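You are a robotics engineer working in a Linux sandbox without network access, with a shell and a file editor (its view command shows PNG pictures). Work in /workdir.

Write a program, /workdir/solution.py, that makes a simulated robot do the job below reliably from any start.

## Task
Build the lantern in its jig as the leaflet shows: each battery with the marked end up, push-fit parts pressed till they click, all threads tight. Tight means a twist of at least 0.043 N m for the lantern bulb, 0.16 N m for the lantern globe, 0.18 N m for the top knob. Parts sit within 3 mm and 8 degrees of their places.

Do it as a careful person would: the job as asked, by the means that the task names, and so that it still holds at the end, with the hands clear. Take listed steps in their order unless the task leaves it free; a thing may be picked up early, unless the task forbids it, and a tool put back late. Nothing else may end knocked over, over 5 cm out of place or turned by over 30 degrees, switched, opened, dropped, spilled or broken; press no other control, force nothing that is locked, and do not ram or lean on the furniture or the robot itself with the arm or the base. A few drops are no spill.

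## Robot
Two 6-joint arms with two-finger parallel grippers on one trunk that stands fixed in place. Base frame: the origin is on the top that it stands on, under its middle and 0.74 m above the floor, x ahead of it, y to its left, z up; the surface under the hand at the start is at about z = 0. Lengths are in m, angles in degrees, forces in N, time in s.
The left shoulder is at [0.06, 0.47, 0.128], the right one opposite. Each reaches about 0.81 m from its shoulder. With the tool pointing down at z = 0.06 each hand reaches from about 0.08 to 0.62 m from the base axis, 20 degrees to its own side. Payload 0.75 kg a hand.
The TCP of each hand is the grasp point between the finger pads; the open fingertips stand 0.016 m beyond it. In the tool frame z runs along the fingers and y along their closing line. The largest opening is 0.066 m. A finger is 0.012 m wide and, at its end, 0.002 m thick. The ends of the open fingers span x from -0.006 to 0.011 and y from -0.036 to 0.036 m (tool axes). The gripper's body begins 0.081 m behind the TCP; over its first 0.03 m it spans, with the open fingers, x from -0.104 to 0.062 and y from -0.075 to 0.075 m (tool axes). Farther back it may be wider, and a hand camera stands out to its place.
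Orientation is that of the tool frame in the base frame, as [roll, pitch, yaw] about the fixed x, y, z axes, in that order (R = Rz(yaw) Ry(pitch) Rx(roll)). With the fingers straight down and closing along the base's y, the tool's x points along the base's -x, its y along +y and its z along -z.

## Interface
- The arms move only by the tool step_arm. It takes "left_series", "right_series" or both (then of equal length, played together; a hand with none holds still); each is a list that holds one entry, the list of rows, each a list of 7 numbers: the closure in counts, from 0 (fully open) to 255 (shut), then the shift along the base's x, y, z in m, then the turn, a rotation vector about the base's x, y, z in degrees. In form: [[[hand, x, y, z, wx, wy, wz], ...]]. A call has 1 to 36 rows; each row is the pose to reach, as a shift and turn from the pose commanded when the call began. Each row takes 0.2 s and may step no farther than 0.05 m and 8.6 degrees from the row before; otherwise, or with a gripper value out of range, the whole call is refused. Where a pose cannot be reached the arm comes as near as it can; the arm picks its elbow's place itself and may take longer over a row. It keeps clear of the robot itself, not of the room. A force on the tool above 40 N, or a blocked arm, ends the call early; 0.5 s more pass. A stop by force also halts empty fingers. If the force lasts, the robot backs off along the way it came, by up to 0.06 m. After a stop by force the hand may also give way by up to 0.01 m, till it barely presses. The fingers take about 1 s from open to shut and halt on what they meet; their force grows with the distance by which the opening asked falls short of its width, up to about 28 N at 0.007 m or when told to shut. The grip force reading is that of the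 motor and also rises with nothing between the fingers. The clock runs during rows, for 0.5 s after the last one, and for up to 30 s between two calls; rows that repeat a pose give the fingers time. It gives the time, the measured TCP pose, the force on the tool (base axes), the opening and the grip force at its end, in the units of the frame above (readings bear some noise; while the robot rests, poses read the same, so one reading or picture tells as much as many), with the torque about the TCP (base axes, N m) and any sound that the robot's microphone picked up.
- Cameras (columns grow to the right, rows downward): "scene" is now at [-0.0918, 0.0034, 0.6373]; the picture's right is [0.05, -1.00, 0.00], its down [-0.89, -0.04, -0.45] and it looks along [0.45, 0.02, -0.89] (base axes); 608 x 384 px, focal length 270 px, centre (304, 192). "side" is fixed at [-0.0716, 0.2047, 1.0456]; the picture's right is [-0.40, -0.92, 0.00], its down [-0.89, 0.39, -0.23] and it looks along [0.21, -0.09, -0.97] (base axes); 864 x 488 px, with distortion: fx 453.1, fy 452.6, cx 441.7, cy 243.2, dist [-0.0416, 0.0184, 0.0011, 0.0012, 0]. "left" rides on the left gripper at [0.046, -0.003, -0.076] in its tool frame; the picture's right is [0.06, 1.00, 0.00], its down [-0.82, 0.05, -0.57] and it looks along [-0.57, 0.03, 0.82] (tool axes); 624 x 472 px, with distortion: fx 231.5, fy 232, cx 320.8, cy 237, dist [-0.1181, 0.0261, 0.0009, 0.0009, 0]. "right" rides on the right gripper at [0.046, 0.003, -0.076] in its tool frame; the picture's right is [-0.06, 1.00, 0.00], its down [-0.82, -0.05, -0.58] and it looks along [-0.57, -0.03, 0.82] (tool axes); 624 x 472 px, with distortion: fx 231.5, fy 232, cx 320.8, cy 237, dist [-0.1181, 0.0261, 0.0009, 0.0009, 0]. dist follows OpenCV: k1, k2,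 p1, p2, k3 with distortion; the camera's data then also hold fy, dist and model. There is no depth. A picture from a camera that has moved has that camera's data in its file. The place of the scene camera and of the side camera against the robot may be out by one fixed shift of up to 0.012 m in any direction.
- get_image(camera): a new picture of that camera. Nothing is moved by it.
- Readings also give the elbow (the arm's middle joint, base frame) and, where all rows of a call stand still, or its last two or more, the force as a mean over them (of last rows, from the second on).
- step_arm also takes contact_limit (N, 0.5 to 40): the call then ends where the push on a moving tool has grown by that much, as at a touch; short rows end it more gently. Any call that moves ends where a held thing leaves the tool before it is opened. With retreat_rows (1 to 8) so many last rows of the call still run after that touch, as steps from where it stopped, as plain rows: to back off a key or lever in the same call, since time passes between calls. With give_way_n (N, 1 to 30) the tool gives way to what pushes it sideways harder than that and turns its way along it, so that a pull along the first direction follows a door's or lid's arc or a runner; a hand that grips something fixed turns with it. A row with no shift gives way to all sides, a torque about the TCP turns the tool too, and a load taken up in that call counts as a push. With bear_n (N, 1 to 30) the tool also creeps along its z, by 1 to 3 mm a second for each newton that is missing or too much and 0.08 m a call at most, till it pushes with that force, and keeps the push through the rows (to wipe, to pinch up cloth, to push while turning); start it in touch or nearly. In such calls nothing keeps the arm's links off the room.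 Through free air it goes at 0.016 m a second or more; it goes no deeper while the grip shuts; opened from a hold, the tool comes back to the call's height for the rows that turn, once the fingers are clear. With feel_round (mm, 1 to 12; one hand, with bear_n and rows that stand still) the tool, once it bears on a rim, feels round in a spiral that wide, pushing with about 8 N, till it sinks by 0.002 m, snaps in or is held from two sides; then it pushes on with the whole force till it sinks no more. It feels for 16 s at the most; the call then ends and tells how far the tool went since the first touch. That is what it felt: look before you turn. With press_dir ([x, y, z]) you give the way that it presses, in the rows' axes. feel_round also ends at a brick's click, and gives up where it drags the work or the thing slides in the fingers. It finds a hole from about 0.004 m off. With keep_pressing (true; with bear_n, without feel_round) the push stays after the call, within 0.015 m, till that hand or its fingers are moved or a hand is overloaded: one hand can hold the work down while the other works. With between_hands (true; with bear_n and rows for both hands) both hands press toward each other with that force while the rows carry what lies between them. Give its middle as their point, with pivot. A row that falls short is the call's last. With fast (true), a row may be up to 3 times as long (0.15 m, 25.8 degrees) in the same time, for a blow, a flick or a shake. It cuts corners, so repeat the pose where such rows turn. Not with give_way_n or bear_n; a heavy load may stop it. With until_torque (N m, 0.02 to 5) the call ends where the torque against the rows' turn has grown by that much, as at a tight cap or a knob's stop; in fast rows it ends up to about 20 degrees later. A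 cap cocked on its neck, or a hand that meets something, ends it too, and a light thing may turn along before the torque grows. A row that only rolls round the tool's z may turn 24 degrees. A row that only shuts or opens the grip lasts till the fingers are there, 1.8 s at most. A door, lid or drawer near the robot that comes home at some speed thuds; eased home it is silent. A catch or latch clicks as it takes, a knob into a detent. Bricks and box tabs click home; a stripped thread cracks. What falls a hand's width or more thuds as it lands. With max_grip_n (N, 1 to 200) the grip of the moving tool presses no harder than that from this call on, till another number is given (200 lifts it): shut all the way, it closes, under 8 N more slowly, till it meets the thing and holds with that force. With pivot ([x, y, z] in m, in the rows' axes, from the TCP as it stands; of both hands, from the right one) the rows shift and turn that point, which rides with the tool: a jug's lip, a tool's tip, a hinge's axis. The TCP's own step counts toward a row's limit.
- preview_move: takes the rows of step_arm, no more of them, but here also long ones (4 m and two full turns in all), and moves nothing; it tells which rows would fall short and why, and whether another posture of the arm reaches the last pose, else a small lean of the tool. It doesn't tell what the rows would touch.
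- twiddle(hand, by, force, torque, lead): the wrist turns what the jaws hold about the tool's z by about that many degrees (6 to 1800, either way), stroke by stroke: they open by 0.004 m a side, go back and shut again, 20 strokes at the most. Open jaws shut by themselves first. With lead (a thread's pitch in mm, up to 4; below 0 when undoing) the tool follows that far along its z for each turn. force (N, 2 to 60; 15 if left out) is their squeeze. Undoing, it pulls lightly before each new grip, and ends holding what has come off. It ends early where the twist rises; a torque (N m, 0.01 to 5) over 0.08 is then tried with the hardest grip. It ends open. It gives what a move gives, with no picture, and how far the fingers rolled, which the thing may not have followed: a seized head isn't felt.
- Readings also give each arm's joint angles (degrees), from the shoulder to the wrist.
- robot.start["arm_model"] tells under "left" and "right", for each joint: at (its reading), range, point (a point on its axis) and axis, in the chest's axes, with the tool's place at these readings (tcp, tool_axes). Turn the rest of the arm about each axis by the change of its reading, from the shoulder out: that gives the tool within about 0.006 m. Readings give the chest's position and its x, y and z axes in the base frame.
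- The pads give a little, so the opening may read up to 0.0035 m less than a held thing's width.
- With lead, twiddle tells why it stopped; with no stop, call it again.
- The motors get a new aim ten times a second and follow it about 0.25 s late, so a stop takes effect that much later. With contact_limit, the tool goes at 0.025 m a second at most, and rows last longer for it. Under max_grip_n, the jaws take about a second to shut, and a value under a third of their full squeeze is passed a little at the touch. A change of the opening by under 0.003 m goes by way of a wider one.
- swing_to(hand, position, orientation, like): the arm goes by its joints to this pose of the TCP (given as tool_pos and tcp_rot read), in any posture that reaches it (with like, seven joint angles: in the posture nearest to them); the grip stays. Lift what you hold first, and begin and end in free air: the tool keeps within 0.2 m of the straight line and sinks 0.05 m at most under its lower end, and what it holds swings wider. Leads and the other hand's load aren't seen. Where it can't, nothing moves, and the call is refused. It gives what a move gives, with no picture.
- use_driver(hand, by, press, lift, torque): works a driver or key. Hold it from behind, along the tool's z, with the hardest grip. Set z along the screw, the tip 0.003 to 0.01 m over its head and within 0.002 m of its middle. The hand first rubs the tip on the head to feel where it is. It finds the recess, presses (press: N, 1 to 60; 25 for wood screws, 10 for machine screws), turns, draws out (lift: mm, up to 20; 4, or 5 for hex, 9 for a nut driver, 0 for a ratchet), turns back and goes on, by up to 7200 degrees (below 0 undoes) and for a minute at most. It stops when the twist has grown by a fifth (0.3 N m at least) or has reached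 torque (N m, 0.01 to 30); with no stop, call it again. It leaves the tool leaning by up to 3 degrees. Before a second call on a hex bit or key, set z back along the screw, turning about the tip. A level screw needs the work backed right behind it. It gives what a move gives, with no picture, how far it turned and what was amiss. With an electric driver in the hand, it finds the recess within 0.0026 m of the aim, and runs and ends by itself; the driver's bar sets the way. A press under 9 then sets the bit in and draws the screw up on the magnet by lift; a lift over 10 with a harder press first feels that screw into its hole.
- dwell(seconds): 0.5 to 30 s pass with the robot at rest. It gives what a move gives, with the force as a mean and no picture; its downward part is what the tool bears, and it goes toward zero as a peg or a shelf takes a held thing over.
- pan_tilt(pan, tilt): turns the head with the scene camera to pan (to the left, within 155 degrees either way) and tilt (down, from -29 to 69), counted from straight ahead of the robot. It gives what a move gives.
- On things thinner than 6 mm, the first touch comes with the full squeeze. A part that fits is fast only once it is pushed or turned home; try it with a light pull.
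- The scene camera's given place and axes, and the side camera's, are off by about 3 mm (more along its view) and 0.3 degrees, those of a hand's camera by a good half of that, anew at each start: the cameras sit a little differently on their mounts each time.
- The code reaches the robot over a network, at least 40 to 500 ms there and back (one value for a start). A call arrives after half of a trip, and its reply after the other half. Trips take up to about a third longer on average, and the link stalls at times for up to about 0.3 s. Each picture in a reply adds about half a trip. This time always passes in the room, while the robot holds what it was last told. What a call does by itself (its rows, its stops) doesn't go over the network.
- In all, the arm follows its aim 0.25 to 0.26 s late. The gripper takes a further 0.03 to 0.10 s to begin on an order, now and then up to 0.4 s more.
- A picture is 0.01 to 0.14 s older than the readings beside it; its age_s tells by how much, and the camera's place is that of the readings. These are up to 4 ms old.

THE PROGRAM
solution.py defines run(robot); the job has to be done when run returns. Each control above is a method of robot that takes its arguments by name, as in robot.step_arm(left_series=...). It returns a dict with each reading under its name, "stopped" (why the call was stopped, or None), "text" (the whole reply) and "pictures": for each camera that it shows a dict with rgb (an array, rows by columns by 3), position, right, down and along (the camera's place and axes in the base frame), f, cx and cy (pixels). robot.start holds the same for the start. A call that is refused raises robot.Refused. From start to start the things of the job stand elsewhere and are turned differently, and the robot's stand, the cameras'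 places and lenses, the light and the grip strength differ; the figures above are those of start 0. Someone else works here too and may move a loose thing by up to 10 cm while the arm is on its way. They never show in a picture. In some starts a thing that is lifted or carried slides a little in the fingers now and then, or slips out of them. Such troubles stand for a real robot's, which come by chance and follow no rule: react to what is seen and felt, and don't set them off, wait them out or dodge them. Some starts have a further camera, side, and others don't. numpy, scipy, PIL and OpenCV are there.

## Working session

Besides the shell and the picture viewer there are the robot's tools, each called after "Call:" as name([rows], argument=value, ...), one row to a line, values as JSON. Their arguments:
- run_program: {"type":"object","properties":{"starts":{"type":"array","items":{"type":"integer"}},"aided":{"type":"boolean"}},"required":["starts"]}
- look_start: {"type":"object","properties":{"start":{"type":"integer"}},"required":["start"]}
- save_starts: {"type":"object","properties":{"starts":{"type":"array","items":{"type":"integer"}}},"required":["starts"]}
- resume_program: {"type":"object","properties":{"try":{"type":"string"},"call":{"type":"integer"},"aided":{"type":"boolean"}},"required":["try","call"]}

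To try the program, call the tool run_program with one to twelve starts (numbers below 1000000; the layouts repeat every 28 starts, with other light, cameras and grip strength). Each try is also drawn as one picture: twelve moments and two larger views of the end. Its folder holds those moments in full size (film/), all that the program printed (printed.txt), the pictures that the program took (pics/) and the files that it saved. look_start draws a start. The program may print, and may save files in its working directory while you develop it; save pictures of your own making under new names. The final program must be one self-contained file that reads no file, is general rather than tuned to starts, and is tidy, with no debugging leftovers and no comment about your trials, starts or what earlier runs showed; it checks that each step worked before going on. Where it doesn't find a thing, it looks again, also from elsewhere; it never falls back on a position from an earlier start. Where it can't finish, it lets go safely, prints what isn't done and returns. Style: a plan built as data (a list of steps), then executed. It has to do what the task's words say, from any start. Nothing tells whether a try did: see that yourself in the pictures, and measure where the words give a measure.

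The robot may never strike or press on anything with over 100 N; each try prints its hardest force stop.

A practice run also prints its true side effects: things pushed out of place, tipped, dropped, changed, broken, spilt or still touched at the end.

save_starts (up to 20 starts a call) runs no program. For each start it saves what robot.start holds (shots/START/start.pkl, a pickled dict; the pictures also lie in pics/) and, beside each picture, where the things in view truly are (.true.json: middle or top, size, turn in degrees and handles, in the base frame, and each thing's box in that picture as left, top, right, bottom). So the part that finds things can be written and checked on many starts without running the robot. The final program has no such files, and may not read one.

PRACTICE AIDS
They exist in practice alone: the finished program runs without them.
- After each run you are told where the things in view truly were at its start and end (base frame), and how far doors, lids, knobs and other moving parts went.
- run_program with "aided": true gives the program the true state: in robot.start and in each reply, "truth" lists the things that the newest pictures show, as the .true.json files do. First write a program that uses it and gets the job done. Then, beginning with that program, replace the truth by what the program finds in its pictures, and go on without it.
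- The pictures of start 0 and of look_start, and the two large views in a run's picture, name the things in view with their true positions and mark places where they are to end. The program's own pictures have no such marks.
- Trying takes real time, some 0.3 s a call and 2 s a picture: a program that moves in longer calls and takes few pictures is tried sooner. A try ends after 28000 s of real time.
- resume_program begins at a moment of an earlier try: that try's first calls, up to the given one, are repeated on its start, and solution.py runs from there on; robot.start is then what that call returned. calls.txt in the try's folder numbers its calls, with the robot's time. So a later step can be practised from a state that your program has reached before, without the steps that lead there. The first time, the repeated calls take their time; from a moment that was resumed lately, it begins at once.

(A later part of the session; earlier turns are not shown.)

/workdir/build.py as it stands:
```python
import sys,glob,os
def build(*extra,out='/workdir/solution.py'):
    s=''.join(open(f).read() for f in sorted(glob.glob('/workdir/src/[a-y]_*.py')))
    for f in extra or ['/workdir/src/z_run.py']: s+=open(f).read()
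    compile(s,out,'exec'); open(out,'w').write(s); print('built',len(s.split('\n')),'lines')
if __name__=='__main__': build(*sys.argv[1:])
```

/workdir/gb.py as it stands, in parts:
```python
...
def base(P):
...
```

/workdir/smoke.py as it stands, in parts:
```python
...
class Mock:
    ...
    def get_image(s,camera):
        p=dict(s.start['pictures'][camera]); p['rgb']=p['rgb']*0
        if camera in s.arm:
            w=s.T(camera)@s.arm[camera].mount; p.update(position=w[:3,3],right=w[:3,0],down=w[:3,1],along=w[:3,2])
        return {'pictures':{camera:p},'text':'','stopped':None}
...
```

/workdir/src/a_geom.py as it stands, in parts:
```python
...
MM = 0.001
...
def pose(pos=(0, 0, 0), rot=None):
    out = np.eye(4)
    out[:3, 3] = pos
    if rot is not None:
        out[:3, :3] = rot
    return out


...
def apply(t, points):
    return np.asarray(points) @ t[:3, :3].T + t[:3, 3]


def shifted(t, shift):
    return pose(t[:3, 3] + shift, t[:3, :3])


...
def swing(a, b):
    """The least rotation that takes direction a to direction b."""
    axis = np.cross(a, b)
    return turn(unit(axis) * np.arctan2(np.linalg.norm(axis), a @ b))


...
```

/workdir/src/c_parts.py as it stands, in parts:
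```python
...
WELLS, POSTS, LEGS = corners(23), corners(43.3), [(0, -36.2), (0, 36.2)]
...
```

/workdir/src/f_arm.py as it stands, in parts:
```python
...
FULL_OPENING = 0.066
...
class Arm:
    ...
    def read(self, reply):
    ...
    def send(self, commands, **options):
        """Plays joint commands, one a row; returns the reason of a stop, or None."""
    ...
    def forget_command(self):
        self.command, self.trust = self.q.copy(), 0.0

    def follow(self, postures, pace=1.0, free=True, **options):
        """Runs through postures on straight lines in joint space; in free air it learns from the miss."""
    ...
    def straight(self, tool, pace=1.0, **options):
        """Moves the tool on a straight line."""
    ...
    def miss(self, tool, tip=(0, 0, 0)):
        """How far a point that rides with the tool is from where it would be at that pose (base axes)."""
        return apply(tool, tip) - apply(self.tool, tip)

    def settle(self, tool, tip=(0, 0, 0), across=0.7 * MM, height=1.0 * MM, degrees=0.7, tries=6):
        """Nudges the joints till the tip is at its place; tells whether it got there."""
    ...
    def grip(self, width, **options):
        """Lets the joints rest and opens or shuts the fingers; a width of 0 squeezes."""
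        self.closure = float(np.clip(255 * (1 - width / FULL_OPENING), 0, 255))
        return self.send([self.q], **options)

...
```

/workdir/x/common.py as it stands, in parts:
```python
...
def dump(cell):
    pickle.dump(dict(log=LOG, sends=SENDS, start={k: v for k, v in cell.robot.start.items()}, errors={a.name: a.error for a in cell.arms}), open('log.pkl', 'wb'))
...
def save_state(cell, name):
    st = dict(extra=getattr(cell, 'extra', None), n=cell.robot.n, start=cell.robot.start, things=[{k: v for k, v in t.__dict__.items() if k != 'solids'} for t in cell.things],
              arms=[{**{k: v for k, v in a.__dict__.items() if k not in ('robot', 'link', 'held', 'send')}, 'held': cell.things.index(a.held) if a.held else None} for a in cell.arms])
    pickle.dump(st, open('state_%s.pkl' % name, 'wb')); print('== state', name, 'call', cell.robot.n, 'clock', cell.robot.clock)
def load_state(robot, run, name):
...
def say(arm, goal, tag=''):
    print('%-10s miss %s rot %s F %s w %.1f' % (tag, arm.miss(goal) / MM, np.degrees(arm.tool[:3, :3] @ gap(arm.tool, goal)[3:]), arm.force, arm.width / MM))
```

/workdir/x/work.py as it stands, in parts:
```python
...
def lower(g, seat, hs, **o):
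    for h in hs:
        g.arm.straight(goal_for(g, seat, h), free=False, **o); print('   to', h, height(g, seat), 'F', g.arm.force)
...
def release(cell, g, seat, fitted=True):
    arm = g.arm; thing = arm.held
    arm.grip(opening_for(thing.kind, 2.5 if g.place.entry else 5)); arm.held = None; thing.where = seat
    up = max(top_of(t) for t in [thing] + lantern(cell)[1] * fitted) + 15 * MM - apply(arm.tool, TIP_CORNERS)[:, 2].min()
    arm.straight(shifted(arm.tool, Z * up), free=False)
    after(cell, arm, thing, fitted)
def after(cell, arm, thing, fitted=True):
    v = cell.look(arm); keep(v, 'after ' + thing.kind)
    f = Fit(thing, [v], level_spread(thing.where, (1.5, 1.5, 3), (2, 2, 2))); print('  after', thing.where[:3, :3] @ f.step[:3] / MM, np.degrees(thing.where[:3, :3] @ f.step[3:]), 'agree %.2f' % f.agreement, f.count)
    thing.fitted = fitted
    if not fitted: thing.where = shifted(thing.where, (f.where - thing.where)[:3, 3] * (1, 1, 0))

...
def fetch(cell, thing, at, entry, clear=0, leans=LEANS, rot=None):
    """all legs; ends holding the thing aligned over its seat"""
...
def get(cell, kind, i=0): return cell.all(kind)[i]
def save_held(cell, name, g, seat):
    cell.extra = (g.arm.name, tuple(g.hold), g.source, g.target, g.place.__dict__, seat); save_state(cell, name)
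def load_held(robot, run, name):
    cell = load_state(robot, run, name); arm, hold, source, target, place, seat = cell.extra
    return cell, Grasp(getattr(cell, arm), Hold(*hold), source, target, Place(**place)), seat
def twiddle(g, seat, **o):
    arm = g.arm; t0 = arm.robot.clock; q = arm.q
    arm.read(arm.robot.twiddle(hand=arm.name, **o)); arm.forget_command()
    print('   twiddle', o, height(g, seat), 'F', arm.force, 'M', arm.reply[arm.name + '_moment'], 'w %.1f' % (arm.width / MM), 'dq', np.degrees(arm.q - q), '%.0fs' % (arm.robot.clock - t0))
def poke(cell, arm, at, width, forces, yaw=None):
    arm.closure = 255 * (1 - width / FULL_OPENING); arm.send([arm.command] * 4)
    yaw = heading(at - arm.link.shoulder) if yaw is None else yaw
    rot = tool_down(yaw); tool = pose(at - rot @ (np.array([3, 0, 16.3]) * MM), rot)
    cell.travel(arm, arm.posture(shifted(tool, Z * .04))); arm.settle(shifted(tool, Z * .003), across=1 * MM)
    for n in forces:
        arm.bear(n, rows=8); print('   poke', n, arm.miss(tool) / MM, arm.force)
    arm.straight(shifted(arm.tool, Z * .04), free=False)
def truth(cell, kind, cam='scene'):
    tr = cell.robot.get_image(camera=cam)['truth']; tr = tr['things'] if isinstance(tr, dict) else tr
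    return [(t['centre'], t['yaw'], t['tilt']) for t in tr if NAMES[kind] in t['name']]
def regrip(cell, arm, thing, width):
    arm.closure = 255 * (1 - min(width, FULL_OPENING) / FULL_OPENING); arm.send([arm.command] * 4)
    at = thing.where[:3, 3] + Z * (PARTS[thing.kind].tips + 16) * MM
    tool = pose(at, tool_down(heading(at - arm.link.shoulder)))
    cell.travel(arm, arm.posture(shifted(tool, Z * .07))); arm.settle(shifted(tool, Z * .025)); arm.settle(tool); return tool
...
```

View /workdir/runs/026_start0/film.png

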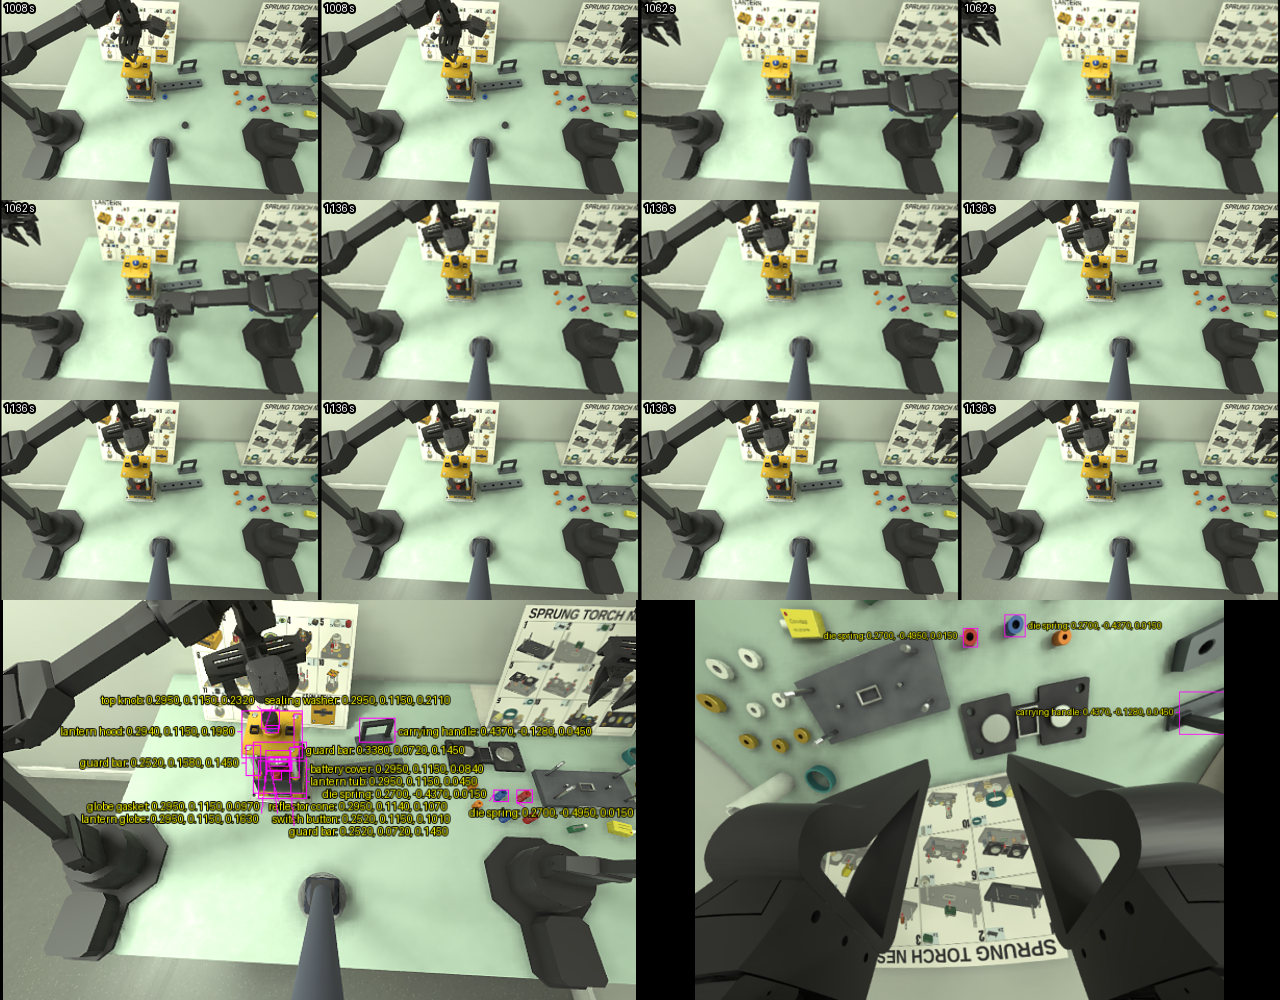

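```bash
cd /workdir; cat > x/e11.py <<'EOF'

def run(robot):
    cell, g, seat = load_held(robot, '025', 'knob_low'); base = get(cell, 'base'); L = cell.left; knob = g.arm.held
    L.held = None; knob.where = shifted(seat, Z * 7 * MM); knob.fitted = True; cell.robot.n = 690
    try:
        for i in range(5):
            tool = regrip(cell, L, knob, .042)
            q = L.q.copy(); q[5] = np.radians(30); L.follow([q]); tool = pose(tool[:3, 3], swing(L.tool[:3, 2], -Z) @ L.tool[:3, :3]); L.settle(tool)
            t0 = cell.robot.clock
            L.read(cell.robot.twiddle(hand='left', by=1080, lead=2, torque=.24, force=30)); L.forget_command()
            tr = truth(cell, 'knob', 'left')
            print(tr, L.miss(tool) / MM, np.degrees(L.q), L.force, L.width, cell.robot.clock - t0)
            knob.where[2, 3] = tr[0][0][2] - .01
            if 'rose to the torque' in L.reply['text']: break
        L.grip(.042); L.straight(shifted(L.tool, Z * .05), free=False); after(cell, L, knob); save_state(cell, 'knob')
        g, seat = fetch(cell, get(cell, 'handle'), (0, 0, 195), 9, 40); save_held(cell, 'handle_over', g, seat)
        lower(g, seat, (7, 3, 0, -3, -6, -9)); release(cell, g, seat); save_state(cell, 'handle')
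    finally:
        dump(cell)
EOF
python3 build.py x/common.py x/work.py x/e11.py
```

```text
built 1470 lines
```

Call:
resume_program(try="026_start0", call=690, aided=true)

```text
start 0: the program ran to its end; ended at 1502 s after 110 calls; force stops 0; side effects: none; picture: runs/027_start0/film.png
truly, at the start (base frame, m): large battery middle [0.203, -0.061, 0.031], turned 83.0 degrees; large battery middle [0.096, 0.149, 0.031], turned 46.0 degrees; large battery middle [0.169, 0.167, 0.031], turned 113.0 degrees; large battery middle [0.277, 0.288, 0.031], turned -63.0 degrees; contact disc middle [0.083, 0.28, 0.008], turned 47.0 degrees; reflector cone middle [0.231, -0.199, 0.014], turned 151.0 degrees; diffuser tube middle [0.41, 0.03, 0.024], turned -138.0 degrees; globe gasket middle [0.407, 0.17, 0.004], turned 115.0 degrees; lantern hood middle [0.311, 0.433, 0.009], turned 146.0 degrees; sealing washer middle [0.259, -0.009, 0.004], turned -105.0 degrees; battery cover middle [0.39, 0.28, 0.045], turned -90.0 degrees; switch button middle [0.258, -0.12, 0.008], turned 47.0 degrees; lantern bulb middle [0.299, -0.277, 0.019], turned 102.0 degrees; lantern globe middle [0.153, 0.065, 0.062], turned 131.0 degrees; guard bar middle [0.322, -0.049, 0.058], turned -79.0 degrees; guard bar middle [0.331, -0.094, 0.058], turned -79.0 degrees
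truly, at the end (base frame, m): reflector cone middle [0.295, 0.115, 0.107], turned 100.0 degrees; globe gasket middle [0.295, 0.115, 0.097], turned -111.0 degrees; lantern hood middle [0.295, 0.115, 0.198], turned 89.0 degrees; sealing washer middle [0.296, 0.115, 0.211], turned -68.0 degrees; battery cover middle [0.295, 0.115, 0.084], turned -90.0 degrees; switch button middle [0.252, 0.115, 0.101], turned 106.0 degrees; lantern globe middle [0.295, 0.115, 0.163], turned 146.0 degrees; guard bar middle [0.252, 0.072, 0.145], turned -76.0 degrees; guard bar middle [0.252, 0.158, 0.145], turned -76.0 degrees; guard bar middle [0.338, 0.072, 0.145], turned -46.0 degrees; guard bar middle [0.338, 0.158, 0.145], turned -16.0 degrees; top knob middle [0.295, 0.115, 0.225], turned -99.0 degrees; carrying handle middle [0.295, 0.115, 0.232], turned -91.0 degrees; lantern tub middle [0.295, 0.115, 0.045], turned -90.0 degrees; lantern leaflet middle [0.577, 0.157, 0.133], turned -92.0 degrees; bar holder middle [0.331, -0.094, 0.01], turned -79.0 degrees
! later moment
! later moment
   >> 704 fingers rolled: 481.0 | strokes: 8
[([0.295, 0.115, 0.231], 27.0, 0)] [-1.59  0.71  8.09] [  55.28   14.24   70.26    0.84   97.93 -147.54] [-1.16  1.94 -1.27] 0.066 67.20000000000005
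   >> 722 fingers rolled: 720.0 | strokes: 8
[([0.295, 0.115, 0.228], 30.0, 0)] [-1.1  -0.32  2.43] [  55.11   14.15   69.44    1.16   98.89 -146.65] [ 1.19 -1.79  1.24] 0.0443 62.90000000000009
   >> 741 fingers rolled: 516.0 | strokes: 9
[([0.295, 0.115, 0.226], -122.0, 0)] [-0.27  0.22  1.19] [  55.46   14.07   69.89    0.67   98.48 -146.27] [-1.49  2.32 -1.95] 0.044 65.60000000000014
   >> 753 heard: pop | fingers rolled: 310.0 | strokes: 5 | stopped: it has come off its thread and is still held
[([0.295, 0.115, 0.225], -97.0, 0)] [-0.26 -0.06 -0.04] [  55.61   13.94   70.22    0.31   98.2  -115.58] [-1.5  3.4 -0.9] 0.0282 32.100000000000136
   >> 768 fingers rolled: 0.0 | strokes: 2 | stopped: the twist at the wrist rose to the torque asked for
[([0.295, 0.115, 0.225], -99.0, 0)] [ 0.81 -1.19 -0.8 ] [55.37 13.68 70.65  0.89 98.14 26.47] [ 0.28 -0.4   0.49] 0.0431 11.700000000000045
  after [-0.04 -0.16  1.09] [-0.39 -2.05  0.01] agree 1.00 44
== state knob call 772 clock 1469.4
plan handle right lean 60 cost 2.37 to [302.65 115.57 195.13] call 772
  over [ 0.05 -1.29  0.51] [ 0.06  0.   -0.1 ] agree 0.93 41
 at 5      miss [-0.63  0.03 -0.63] rot [ 0.07 -0.11 -0.  ] F [-4.3 -2.2 -0.9] w 25.1
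 grip      miss [-1.32 -0.27 -1.13] rot [-0.05  0.12  0.13] F [-1.9  0.3 -0.3] w 13.0
  in hand lifted [ 0.91  1.19 -1.58] [ 0.37 -0.96  1.31] agree 0.27 30 sd [0.89 0.93 1.   1.31 0.29 1.21] w 13.0
  in hand high [-2.16  0.22  2.41] [0.08 2.34 0.02] agree 1.00 17 sd [0.89 0.73 0.59 0.84 0.22 1.21] w 13.0
  in hand above [-0.16 -0.1   0.07] [ 0.02 -0.09 -0.19] agree 0.95 11 sd [0.89 0.84 0.6  0.85 0.27 1.21] w 13.0
  lantern [-0.03 -0.3  -0.  ] [ 0.02  0.02 -0.56] seen [-1.38 -0.5  -0.05  0.05  0.35 -0.7 ] agree 0.75 127
  aligned True 7 [ 0.3 -0.1 11. ] F [ 7.2 10.4  2.2]
== state handle_over call 791 clock 1494.2
   to 7 [ 0.19 -0.45  8.74] F [6.5 9.4 2.6]
   to 3 [-0.74  2.81  7.1 ] F [ 4.   8.  10.5]
   to 0 [-0.79  2.8   7.  ] F [2.2 5.  9.2]
   to -3 [-2.93  0.49 -0.22] F [2.1 5.5 5.2]
   to -6 [-2.55  0.92 -0.49] F [1.  2.6 6.3]
   >> 797 heard: snap
   to -9 [-2.07  1.81 -1.64] F [ 3.   7.1 10.9]
  after [-0.1  -0.55 -1.08] [ 0.57 -0.49 -0.37] agree 0.92 31
== state handle call 800 clock 1501.5
```

```bash
cd /workdir
cat > x/e12.py <<'EOF'

def zs(cell):
    tr = cell.robot.get_image(camera='scene')['truth']; tr = tr['things'] if isinstance(tr, dict) else tr
    print('  ', [(t['name'].split()[-1], round(t['centre'][2] * 1000), round(t['yaw']), t['tilt']) for t in tr if abs(t['centre'][0] - .295) < .06 and abs(t['centre'][1] - .115) < .06])
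    return tr
def run(robot):
    cell = load_state(robot, '027', 'knob'); L = cell.left; L.closure = 255; cell.robot.n = 753
    print(robot.start['text'])
    print(zs(cell)[0])
    for h in (4, 4, 6, 6):
        L.straight(shifted(L.tool, Z * h * MM), free=False); print(L.force, L.tool[2, 3]); zs(cell)
EOF
python3 build.py x/common.py x/work.py x/e12.py
```

```text
built 1462 lines
```

Call:
resume_program(try="027_start0", call=753, aided=true)

```text
start 0: the program ran to its end; ended at 1442 s after 9 calls; force stops 0; side effects: lt knob is still touched; picture: runs/028_start0/film.png
truly, at the start (base frame, m): large battery middle [0.203, -0.061, 0.031], turned 83.0 degrees; large battery middle [0.096, 0.149, 0.031], turned 46.0 degrees; large battery middle [0.169, 0.167, 0.031], turned 113.0 degrees; large battery middle [0.277, 0.288, 0.031], turned -63.0 degrees; contact disc middle [0.083, 0.28, 0.008], turned 47.0 degrees; reflector cone middle [0.231, -0.199, 0.014], turned 151.0 degrees; diffuser tube middle [0.41, 0.03, 0.024], turned -138.0 degrees; globe gasket middle [0.407, 0.17, 0.004], turned 115.0 degrees; lantern hood middle [0.311, 0.433, 0.009], turned 146.0 degrees; sealing washer middle [0.259, -0.009, 0.004], turned -105.0 degrees; battery cover middle [0.39, 0.28, 0.045], turned -90.0 degrees; switch button middle [0.258, -0.12, 0.008], turned 47.0 degrees; lantern bulb middle [0.299, -0.277, 0.019], turned 102.0 degrees; lantern globe middle [0.153, 0.065, 0.062], turned 131.0 degrees; guard bar middle [0.322, -0.049, 0.058], turned -79.0 degrees; guard bar middle [0.331, -0.094, 0.058], turned -79.0 degrees
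truly, at the end (base frame, m): reflector cone middle [0.295, 0.114, 0.107], turned 101.0 degrees; globe gasket middle [0.295, 0.115, 0.097], turned -110.0 degrees; lantern hood middle [0.295, 0.114, 0.199], turned 91.0 degrees; sealing washer middle [0.296, 0.114, 0.211], turned -66.0 degrees; battery cover middle [0.295, 0.115, 0.084], turned -90.0 degrees; switch button middle [0.252, 0.114, 0.101], turned 107.0 degrees; lantern globe middle [0.295, 0.114, 0.164], turned 149.0 degrees; guard bar middle [0.252, 0.071, 0.145], turned -75.0 degrees; guard bar middle [0.252, 0.157, 0.146], turned -75.0 degrees; guard bar middle [0.338, 0.072, 0.145], turned -45.0 degrees; guard bar middle [0.338, 0.158, 0.146], turned -15.0 degrees; top knob middle [0.295, 0.114, 0.225], turned -96.0 degrees; carrying handle middle [0.437, -0.128, 0.045], turned -78.0 degrees; lantern tub middle [0.295, 0.115, 0.045], turned -90.0 degrees; die spring middle [0.27, -0.495, 0.015], turned 50.0 degrees; die spring middle [0.27, -0.437, 0.015], turned 120.0 degrees
idth: 0.0282
left_gripper_force: 27.6
left_joint angles: [55.6, 13.9, 0.0, 70.3, 0.3, 98.1, -115.7]
left_elbow: [0.1329, 0.363, 0.4051]
right_tool_pos: [0.347, -0.5132, 0.2587]
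right_tcp_rot: [178.7, -0.3, 167.1]
right_ft_force: [0.0, 0.3, -0.1]
right_moment: [0.0, 0.03, 0.01]
right_grip_width: 0.04
right_gripper_force: 0.1
right_joint angles: [-9.4, -12.7, 0.0, 98.0, 1.3, 95.0, 3.5]
right_elbow: [0.052, -0.4691, 0.4341]
chest position: [-0.0003, -0.0001, 0.1282]
chest axes: [[1.0, 0.0, 0.0], [0.0, 1.0, 0.0], [0.0, 0.0, 1.0]]
head pan, tilt: [2.9, 63.2]
heard: pop
stops so far: 1, the hardest at 43 N
fingers rolled: 310.0
strokes: 5
stopped: it has come off its thread and is still held
   [('cone', 107, 101, 0), ('gasket', 97, -110, 0), ('hood', 198, 91, 0), ('washer', 211, -66, 0), ('cover', 84, -90, 0), ('button', 101, 107, 0), ('globe', 163, 149, 0), ('bar', 145, -75, 0), ('bar', 145, -75, 0), ('bar', 145, -45, 0), ('bar', 145, -15, 0), ('knob', 225, -97, 0), ('tub', 45, -90, 0)]
{'name': 'reflector cone', 'centre': [0.295, 0.115, 0.107], 'size': [0.045, 0.045, 0.027], 'yaw': 101.0, 'tilt': 0, 'foot_top_z': [0.093, 0.12]}
[-5.2  7.8 -0.5] 0.23601084559657654
   [('cone', 107, 101, 0), ('gasket', 97, -110, 0), ('hood', 198, 91, 0), ('washer', 211, -66, 0), ('cover', 84, -90, 0), ('button', 101, 107, 0), ('globe', 163, 149, 0), ('bar', 145, -75, 0), ('bar', 145, -75, 0), ('bar', 145, -45, 0), ('bar', 145, -15, 0), ('knob', 225, -97, 0), ('tub', 45, -90, 0)]
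[-4.8  7.4  0.1] 0.2359877534684882
   [('cone', 107, 101, 0), ('gasket', 97, -110, 0), ('hood', 198, 91, 0), ('washer', 211, -66, 0), ('cover', 84, -90, 0), ('button', 101, 107, 0), ('globe', 163, 149, 0), ('bar', 145, -75, 0), ('bar', 145, -75, 0), ('bar', 145, -45, 0), ('bar', 145, -15, 0), ('knob', 225, -96, 0), ('tub', 45, -90, 0)]
[-5.5  7.4 -1.2] 0.2361836813914824
   [('cone', 107, 101, 0), ('gasket', 97, -110, 0), ('hood', 198, 91, 0), ('washer', 211, -66, 0), ('cover', 84, -90, 0), ('button', 101, 107, 0), ('globe', 164, 149, 0), ('bar', 145, -75, 0), ('bar', 146, -75, 0), ('bar', 145, -45, 0), ('bar', 145, -15, 0), ('knob', 225, -96, 0), ('tub', 45, -90, 0)]
[-5.9  8.8 -1.3] 0.2362151360695147
   [('cone', 107, 101, 0), ('gasket', 97, -110, 0), ('hood', 199, 91, 0), ('washer', 211, -66, 0), ('cover', 84, -90, 0), ('button', 101, 107, 0), ('globe', 164, 149, 0), ('bar', 145, -75, 0), ('bar', 146, -75, 0), ('bar', 145, -45, 0), ('bar', 146, -15, 0), ('knob', 225, -96, 0), ('tub', 45, -90, 0)]
```

```bash
cd /workdir; python3 - <<'EOF'
s=open('x/e12.py').read()
s=s.replace("""    for h in (4, 4, 6, 6):
        L.straight(shifted(L.tool, Z * h * MM)""","""    t0 = L.tool
    for h in (8, 12, 16, 22):
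        L.straight(shifted(t0, Z * h * MM)""").replace("    print(robot.start['text'])\n","").replace("print(zs(cell)[0])","zs(cell)")
open('x/e12.py','w').write(s)
EOF
python3 build.py x/common.py x/work.py x/e12.py
```

```text
built 1462 lines
```

Call:
resume_program(try="027_start0", call=753, aided=true)

```text
start 0: the program ran to its end; ended at 1442 s after 9 calls; force stops 0; side effects: lt knob is still touched; picture: runs/029_start0/film.png
truly, at the start (base frame, m): large battery middle [0.203, -0.061, 0.031], turned 83.0 degrees; large battery middle [0.096, 0.149, 0.031], turned 46.0 degrees; large battery middle [0.169, 0.167, 0.031], turned 113.0 degrees; large battery middle [0.277, 0.288, 0.031], turned -63.0 degrees; contact disc middle [0.083, 0.28, 0.008], turned 47.0 degrees; reflector cone middle [0.231, -0.199, 0.014], turned 151.0 degrees; diffuser tube middle [0.41, 0.03, 0.024], turned -138.0 degrees; globe gasket middle [0.407, 0.17, 0.004], turned 115.0 degrees; lantern hood middle [0.311, 0.433, 0.009], turned 146.0 degrees; sealing washer middle [0.259, -0.009, 0.004], turned -105.0 degrees; battery cover middle [0.39, 0.28, 0.045], turned -90.0 degrees; switch button middle [0.258, -0.12, 0.008], turned 47.0 degrees; lantern bulb middle [0.299, -0.277, 0.019], turned 102.0 degrees; lantern globe middle [0.153, 0.065, 0.062], turned 131.0 degrees; guard bar middle [0.322, -0.049, 0.058], turned -79.0 degrees; guard bar middle [0.331, -0.094, 0.058], turned -79.0 degrees
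truly, at the end (base frame, m): reflector cone middle [0.294, 0.116, 0.123], turned 101.0 degrees; globe gasket middle [0.294, 0.117, 0.114], turned -110.0 degrees; lantern hood middle [0.294, 0.116, 0.215], turned 91.0 degrees; battery cover middle [0.294, 0.117, 0.1], turned -90.0 degrees; switch button middle [0.251, 0.116, 0.117], turned 107.0 degrees; lantern globe middle [0.294, 0.116, 0.18], turned 149.0 degrees; guard bar middle [0.251, 0.073, 0.162], turned -75.0 degrees; guard bar middle [0.251, 0.159, 0.162], turned -75.0 degrees; guard bar middle [0.338, 0.074, 0.162], turned -45.0 degrees; top knob middle [0.294, 0.116, 0.242], turned -96.0 degrees; carrying handle middle [0.437, -0.128, 0.045], turned -78.0 degrees; lantern tub middle [0.294, 0.117, 0.061], turned -90.0 degrees; die spring middle [0.27, -0.495, 0.015], turned 50.0 degrees; die spring middle [0.27, -0.437, 0.015], turned 120.0 degrees; nest plate middle [0.4, -0.43, 0.011], turned -90.0 degrees; die spring middle [0.21, -0.495, 0.015], turned -90.0 degrees
! later moment
! later moment
   [('cone', 107, 101, 0), ('gasket', 97, -110, 0), ('hood', 198, 91, 0), ('cover', 84, -90, 0), ('button', 101, 107, 0), ('globe', 163, 149, 0), ('bar', 145, -75, 0), ('bar', 145, -75, 0), ('bar', 145, -45, 0), ('knob', 225, -97, 0), ('tub', 45, -90, 0)]
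[-5.5  7.  -8.2] 0.23603068103516994
   [('cone', 107, 101, 0), ('gasket', 97, -110, 0), ('hood', 198, 91, 0), ('cover', 84, -90, 0), ('button', 101, 107, 0), ('globe', 163, 149, 0), ('bar', 145, -75, 0), ('bar', 145, -75, 0), ('bar', 145, -45, 0), ('knob', 225, -97, 0), ('tub', 45, -90, 0)]
[ -3.    2.3 -17.8] 0.2387831184260866
   [('cone', 110, 101, 0), ('gasket', 100, -110, 0), ('hood', 202, 91, 0), ('cover', 87, -90, 0), ('button', 104, 107, 0), ('globe', 167, 148, 0), ('bar', 148, -75, 0), ('bar', 149, -75, 0), ('bar', 148, -45, 0), ('knob', 229, -97, 0), ('tub', 48, -90, 0)]
[ -3.5   4.7 -18. ] 0.24510226878243815
   [('cone', 116, 101, 0), ('gasket', 106, -110, 0), ('hood', 207, 91, 0), ('cover', 93, -90, 0), ('button', 110, 107, 0), ('globe', 173, 148, 0), ('bar', 154, -75, 0), ('bar', 154, -75, 0), ('bar', 154, -45, 0), ('knob', 234, -97, 0), ('tub', 54, -90, 0)]
[ -5.6   6.5 -18.6] 0.25290911572435243
   [('cone', 123, 101, 0), ('gasket', 114, -110, 0), ('hood', 215, 91, 0), ('cover', 100, -90, 0), ('button', 117, 107, 0), ('globe', 180, 149, 0), ('bar', 162, -75, 0), ('bar', 162, -75, 0), ('bar', 162, -45, 0), ('knob', 242, -96, 0), ('tub', 61, -90, 0)]
```

```bash
cd /workdir; cat > x/e13.py <<'EOF'

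def run(robot):
    cell = load_state(robot, '027', 'knob'); L = cell.left; base = get(cell, 'base')
    for x, y in POSTS:
        poke(cell, L, apply(base.where, np.array([x, y, 196.4]) * MM), 0.002, (12, 20), yaw=45)
    poke(cell, L, apply(base.where, np.array([0, 0, 235]) * MM), 0.002, (12, 25))
EOF
python3 build.py x/common.py x/work.py x/e13.py
```

```text
built 1457 lines
```

Call:
resume_program(try="027_start0", call=772, aided=true)

```text
start 0: the program ran to its end; ended at 1540 s after 50 calls; force stops 0; side effects: none; picture: runs/030_start0/film.png
truly, at the start (base frame, m): large battery middle [0.203, -0.061, 0.031], turned 83.0 degrees; large battery middle [0.096, 0.149, 0.031], turned 46.0 degrees; large battery middle [0.169, 0.167, 0.031], turned 113.0 degrees; large battery middle [0.277, 0.288, 0.031], turned -63.0 degrees; contact disc middle [0.083, 0.28, 0.008], turned 47.0 degrees; reflector cone middle [0.231, -0.199, 0.014], turned 151.0 degrees; diffuser tube middle [0.41, 0.03, 0.024], turned -138.0 degrees; globe gasket middle [0.407, 0.17, 0.004], turned 115.0 degrees; lantern hood middle [0.311, 0.433, 0.009], turned 146.0 degrees; sealing washer middle [0.259, -0.009, 0.004], turned -105.0 degrees; battery cover middle [0.39, 0.28, 0.045], turned -90.0 degrees; switch button middle [0.258, -0.12, 0.008], turned 47.0 degrees; lantern bulb middle [0.299, -0.277, 0.019], turned 102.0 degrees; lantern globe middle [0.153, 0.065, 0.062], turned 131.0 degrees; guard bar middle [0.322, -0.049, 0.058], turned -79.0 degrees; guard bar middle [0.331, -0.094, 0.058], turned -79.0 degrees
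truly, at the end (base frame, m): reflector cone middle [0.295, 0.115, 0.107], turned 100.0 degrees; globe gasket middle [0.295, 0.116, 0.097], turned -110.0 degrees; lantern hood middle [0.294, 0.116, 0.198], turned 91.0 degrees; battery cover middle [0.295, 0.115, 0.084], turned -90.0 degrees; switch button middle [0.252, 0.115, 0.101], turned 107.0 degrees; lantern globe middle [0.295, 0.115, 0.163], turned 148.0 degrees; guard bar middle [0.252, 0.072, 0.145], turned -75.0 degrees; guard bar middle [0.252, 0.158, 0.145], turned -75.0 degrees; guard bar middle [0.338, 0.073, 0.145], turned -45.0 degrees; guard bar middle [0.338, 0.159, 0.145], turned -15.0 degrees; top knob middle [0.295, 0.115, 0.225], turned -97.0 degrees; carrying handle middle [0.437, -0.128, 0.045], turned -78.0 degrees; lantern tub middle [0.295, 0.115, 0.045], turned -90.0 degrees; die spring middle [0.27, -0.495, 0.015], turned 50.0 degrees; die spring middle [0.27, -0.437, 0.015], turned 120.0 degrees; nest plate middle [0.4, -0.43, 0.011], turned -90.0 degrees
   poke 12 [-0.59  1.48 -1.  ] [ 3.58 -6.96  8.94]
   poke 20 [-0.39  1.06 -0.91] [ 2.68 -5.42 21.23]
   poke 12 [-0.71  1.31 -1.05] [ 2.23 -3.21 10.74]
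   poke 20 [-0.59  1.2  -0.93] [ 1.67 -1.26 22.44]
   poke 12 [ 0.3  -1.18 -0.93] [ 6.84 -9.33 11.16]
   poke 20 [ 0.69 -1.6  -0.95] [ 6.25 -7.79 21.14]
   >> 805 heard: snap
   poke 12 [-0.2  -0.54 -1.16] [ 5.29 -4.55 11.69]
   poke 20 [-0.09 -0.86 -1.1 ] [ 4.26 -3.23 22.08]
   poke 12 [-0.18 -0.16 -0.82] [ 4.3  -6.72 13.96]
   poke 25 [ 0.2 -0.9 -1.2] [ 4.59 -6.98 27.25]
```

```bash
cd /workdir
cat > x/e14.py <<'EOF'

def yaws(cell):
    tr = cell.robot.get_image(camera='scene')['truth']; tr = tr['things'] if isinstance(tr, dict) else tr
    return [(t['name'].split()[-1], round(t['yaw'])) for t in tr if t['name'].split()[-1] in ('knob', 'hood', 'globe', 'tub')]
def roll(L, deg, step, **o):
    c = L.command.copy(); n = int(np.ceil(abs(deg) / step))
    st = L.send([c + np.r_[0, 0, 0, 0, 0, np.radians(deg) * (i + 1) / n] for i in range(n)], **o)
    print('roll', deg, 'q6 %.1f lag %.1f' % (np.degrees(L.q[5]), np.degrees(L.command[5] - L.q[5])), 'M', L.reply['left_moment'], 'F', L.force, 'w %.1f g %.1f' % (L.width / MM, L.reply['left_gripper_force']), end=' ')
    return st
def run(robot):
    cell = load_state(robot, '027', 'knob'); L = cell.left; knob = get(cell, 'knob'); cell.robot.n = 741
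    L.closure = 255 * (1 - .042 / FULL_OPENING)
    at = knob.where[:3, 3] * (1, 1, 0) + Z * .2365
    q = L.q.copy(); q[5] = np.radians(160); L.follow([q]); tool = pose(at, swing(L.tool[:3, 2], -Z) @ L.tool[:3, :3]); print(L.settle(tool, across=.5 * MM))
    L.grip(0, max_grip_n=7); say(L, tool, 'grip'); print(yaws(cell))
    for i in range(3):
        roll(L, -100, 20); print(yaws(cell))
    L.grip(.042, max_grip_n=200)
    q = L.q.copy(); q[5] = np.radians(60); L.follow([q]); tool = pose(at, swing(L.tool[:3, 2], -Z) @ L.tool[:3, :3]); print(L.settle(tool, across=.5 * MM))
    L.grip(0); say(L, tool, 'grip'); print(yaws(cell))
    for i in range(12):
        roll(L, -6, 3); print(yaws(cell))
    L.grip(.042); print(yaws(cell))
EOF
python3 build.py x/common.py x/work.py x/e14.py
```

```text
built 1474 lines
```

Call:
resume_program(try="027_start0", call=741, aided=true)

```text
start 0: the program ran to its end; ended at 1439 s after 51 calls; force stops 0; side effects: none; picture: runs/031_start0/film.png
truly, at the start (base frame, m): large battery middle [0.203, -0.061, 0.031], turned 83.0 degrees; large battery middle [0.096, 0.149, 0.031], turned 46.0 degrees; large battery middle [0.169, 0.167, 0.031], turned 113.0 degrees; large battery middle [0.277, 0.288, 0.031], turned -63.0 degrees; contact disc middle [0.083, 0.28, 0.008], turned 47.0 degrees; reflector cone middle [0.231, -0.199, 0.014], turned 151.0 degrees; diffuser tube middle [0.41, 0.03, 0.024], turned -138.0 degrees; globe gasket middle [0.407, 0.17, 0.004], turned 115.0 degrees; lantern hood middle [0.311, 0.433, 0.009], turned 146.0 degrees; sealing washer middle [0.259, -0.009, 0.004], turned -105.0 degrees; battery cover middle [0.39, 0.28, 0.045], turned -90.0 degrees; switch button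 middle [0.258, -0.12, 0.008], turned 47.0 degrees; lantern bulb middle [0.299, -0.277, 0.019], turned 102.0 degrees; lantern globe middle [0.153, 0.065, 0.062], turned 131.0 degrees; guard bar middle [0.322, -0.049, 0.058], turned -79.0 degrees; guard bar middle [0.331, -0.094, 0.058], turned -79.0 degrees
truly, at the end (base frame, m): reflector cone middle [0.295, 0.115, 0.107], turned 100.0 degrees; globe gasket middle [0.295, 0.115, 0.097], turned -111.0 degrees; lantern hood middle [0.295, 0.115, 0.198], turned 89.0 degrees; sealing washer middle [0.296, 0.115, 0.211], turned -69.0 degrees; battery cover middle [0.295, 0.115, 0.084], turned -90.0 degrees; switch button middle [0.252, 0.115, 0.101], turned 106.0 degrees; lantern globe middle [0.295, 0.115, 0.163], turned 146.0 degrees; guard bar middle [0.252, 0.072, 0.145], turned -76.0 degrees; guard bar middle [0.252, 0.158, 0.145], turned -76.0 degrees; guard bar middle [0.338, 0.072, 0.145], turned -46.0 degrees; guard bar middle [0.338, 0.158, 0.145], turned -16.0 degrees; top knob middle [0.295, 0.115, 0.225], turned -99.0 degrees; carrying handle middle [0.437, -0.128, 0.045], turned -78.0 degrees; lantern tub middle [0.295, 0.115, 0.045], turned -90.0 degrees; die spring middle [0.27, -0.495, 0.015], turned 50.0 degrees; die spring middle [0.27, -0.437, 0.015], turned 120.0 degrees
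! later moment
! later moment
True
grip       miss [ 0.   -0.01 -0.32] rot [ 0.26 -0.08 -0.04] F [ 0.6  0.6 -0.7] w 30.1
[('hood', 90), ('globe', 147), ('knob', -122), ('tub', -90)]
roll -100 q6 60.1 lag -0.3 M [-0.26, -0.1, 0.05] F [-2.8  4.4 -2.4] w 28.8 g 5.0 [('hood', 90), ('globe', 147), ('knob', 141), ('tub', -90)]
roll -100 q6 -39.2 lag -1.0 M [-0.09, -0.26, 0.03] F [-2.8  5.6 -2.1] w 28.8 g 5.1 [('hood', 90), ('globe', 147), ('knob', 43), ('tub', -90)]
roll -100 q6 -139.2 lag -1.0 M [0.06, -0.03, 0.06] F [ 2.  -3.9  5.2] w 28.8 g 4.8 [('hood', 90), ('globe', 147), ('knob', -57), ('tub', -90)]
True
grip       miss [0.51 0.1  0.07] rot [-0.18 -0.45 -0.05] F [-1.8  1.2  1.2] w 28.8
[('hood', 90), ('globe', 147), ('knob', -57), ('tub', -90)]
roll -6 q6 53.8 lag -0.5 M [0.01, -0.18, 0.09] F [-2.6  3.   0.8] w 28.8 g 28.3 [('hood', 90), ('globe', 147), ('knob', -63), ('tub', -90)]
roll -6 q6 48.2 lag -0.8 M [0.06, -0.16, 0.11] F [-1.   2.1  0.1] w 28.8 g 28.1 [('hood', 90), ('globe', 147), ('knob', -69), ('tub', -90)]
roll -6 q6 42.0 lag -0.6 M [0.02, -0.17, 0.19] F [-2.2  2.9 -1.5] w 28.8 g 28.0 [('hood', 90), ('globe', 147), ('knob', -75), ('tub', -90)]
roll -6 q6 36.5 lag -1.1 M [0.07, -0.21, 0.27] F [-2.3  2.2 -0.4] w 28.8 g 27.7 [('hood', 90), ('globe', 147), ('knob', -80), ('tub', -90)]
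roll -6 q6 30.5 lag -1.2 M [0.14, -0.1, 0.3] F [-1.6  2.6 -0.4] w 28.8 g 28.0 [('hood', 90), ('globe', 147), ('knob', -86), ('tub', -90)]
roll -6 q6 25.0 lag -1.6 M [0.06, -0.03, 0.37] F [-0.4  0.3 -0.3] w 28.8 g 27.5 [('hood', 89), ('globe', 146), ('knob', -90), ('tub', -90)]
roll -6 q6 18.3 lag -1.0 M [0.06, -0.19, 0.23] F [-4.8  5.8 -3.7] w 28.8 g 28.2 [('hood', 89), ('globe', 146), ('knob', -90), ('tub', -90)]
roll -6 q6 12.3 lag -0.9 M [0.07, -0.12, 0.22] F [-2.4  2.4 -2.7] w 28.2 g 27.8 [('hood', 89), ('globe', 146), ('knob', -90), ('tub', -90)]
roll -6 q6 6.8 lag -1.5 M [0.06, -0.06, 0.36] F [-2.1  4.4 -2.9] w 28.2 g 27.2 [('hood', 89), ('globe', 146), ('knob', -91), ('tub', -90)]
roll -6 q6 1.2 lag -1.8 M [0.13, -0.2, 0.44] F [-3.1  3.9 -2.7] w 28.2 g 28.3 [('hood', 89), ('globe', 146), ('knob', -94), ('tub', -90)]
roll -6 q6 -4.4 lag -2.2 M [-0.01, -0.17, 0.52] F [-4.3  4.3 -2.8] w 28.2 g 28.1 [('hood', 89), ('globe', 146), ('knob', -97), ('tub', -91)]
roll -6 q6 -11.2 lag -1.5 M [0.1, -0.38, 0.44] F [-5.8  7.  -4.8] w 28.8 g 28.5 [('hood', 89), ('globe', 146), ('knob', -99), ('tub', -91)]
[('hood', 89), ('globe', 146), ('knob', -99), ('tub', -90)]
```

```bash
cd /workdir
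cat geo0.py | head -60; python3 - <<'EOF'
import cv2, numpy as np, glob
ims=[cv2.imread(glob.glob('/workdir/shots/%d/pics/*scene.png'%s)[0]) for s in (1,4,9,13,18,22)]
cv2.imwrite('/workdir/v/a.png', np.vstack([np.hstack(ims[i:i+2]) for i in (0,2,4)]))
EOF
```

```text
import sys,pickle,copy,time
import glob
for f in sorted(glob.glob('/workdir/src/[a-y]_*.py')): exec(compile(open(f).read(),f,'exec'))
np.set_printoptions(precision=2,suppress=True,linewidth=200)
def tool_pose(r,h): return pose(r[h+'_tool_pos'],Rotation.from_euler('xyz',r[h+'_tcp_rot'],degrees=True).as_matrix())
def fingers(w):
    out=[]
    for s in (-1,1):
        h=w*500
        out.append(Hull([(x,s*(h+y),z) for x,y,z in [(-6.5,-.3,16.5),(11.5,-.3,16.5),(-6.5,3,16.5),(11.5,3,16.5),(-22,-.3,-45),(17,-.3,-45),(-22,26,-45),(17,26,-45)]],'finger'))
    return out
def draw(view,items,scale=3,box=None,flip=True):
    im=np.ascontiguousarray(cv2.resize(view.rgb.astype(np.uint8)[...,::-1],None,fx=scale,fy=scale,interpolation=cv2.INTER_CUBIC))
    for px,col in items:
        for u,v in px: cv2.circle(im,(int(((u+.5)*scale-.5)*16),int(((v+.5)*scale-.5)*16)),20,col,-1,cv2.LINE_AA,4)
    if box is not None:
        b=(np.array(box)*scale).astype(int); im=cv2.getRectSubPix(im,(int(b[2]-b[0]),int(b[3]-b[1])),(float(b[0]+b[2])/2,float(b[1]+b[3])/2))
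    return im[::-1,::-1] if flip else im
def sheet(ims,cols,name='v/a.png'):
    h=max(i.shape[0] for i in ims); w=max(i.shape[1] for i in ims)
    ims=[np.pad(i,((0,h-i.shape[0]),(0,w-i.shape[1]),(0,0))) for i in ims]
    while len(ims)%cols: ims.append(ims[0]*0)
    cv2.imwrite('/workdir/'+name,np.vstack([np.hstack(ims[i:i+cols]) for i in range(0,len(ims),cols)]))
from scipy.optimize import least_squares
def fit_one(view,body,others=(),reaches=(8,5,3,2),shift=30,prior=(0.02,0.1)):
    """move the body only (6 dof)"""
    b0=body.where.copy()
    if shift:
        e=Edges(view,body,others); s,sc=e.best_shift(shift)
        c=apply(body.where,e.points.mean(0)); px=view.project(c); d=np.linalg.norm(c-view.eye)
        Rr=swing(view.rays(px),view.rays(px+s))
        body.where=pose(view.eye)@pose(rot=Rr)@pose(-view.eye)@body.where
    b0=body.where.copy()
    for reach in reaches:
        e=Edges(view,body,others); off,w=e.search(reach); tgt=e.pixels+off[:,None]*e.normals
        def f(x):
            T=nudged(b0,x); return np.r_[w*((view.project(apply(T,e.points))-tgt)*e.normals).sum(1),x[:3]/prior[0],x[3:]/prior[1]]
        s=least_squares(f,gap(b0,body.where),loss='cauchy',f_scale=reach/5,x_scale=[1e-3]*3+[1e-2]*3)
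        body.where=nudged(b0,s.x)
    return e,tgt,w,s.fun[:-6]
def geofit(fn,P,free,views,poses,others,reaches=(5,3,2,2),fixrot=None,verbose=True):
    """fn(P)->solids ; poses per view are free"""
    P=dict(P)
    for reach in reaches:
        H=np.zeros((len(free)+6*len(views),)*2); obs=[]
        for k,v in enumerate(views):
            b=Body(fn(P),poses[k]); full=b.edges(v.eye)[0]
            e=Edges(v,b,others[k]); off,w=e.search(reach); tgt=e.pixels+off[:,None]*e.normals
            idx=[np.argmin(((full-p)**2).sum(1)) for p in e.points]
            dP=[]
            for n in free:
                Q=dict(P); Q[n]+=0.01; dP.append((Body(fn(Q),poses[k]).edges(v.eye)[0][idx]-e.points)/0.01)
            obs.append((e,tgt,w,np.array(dP)))
        x=np.zeros(len(H))
        for it in range(6):
            H[:]=0; g=np.zeros(len(H)); allr=[]
            for k,(v,(e,tgt,w,dP)) in enumerate(zip(views,obs)):
                ii=np.r_[np.arange(len(free)),len(free)+6*k+np.arange(6)]
                def f(y): return ((v.project(apply(nudged(poses[k],y[-6:]),e.points+np.tensordot(y[:-6],dP,1)))-tgt)*e.normals).sum(1)
                y=x[ii]; r=f(y); J=np.array([(f(y+1e-6*np.eye(len(y))[j])-r)/1e-6 for j in range(len(y))]).T
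```

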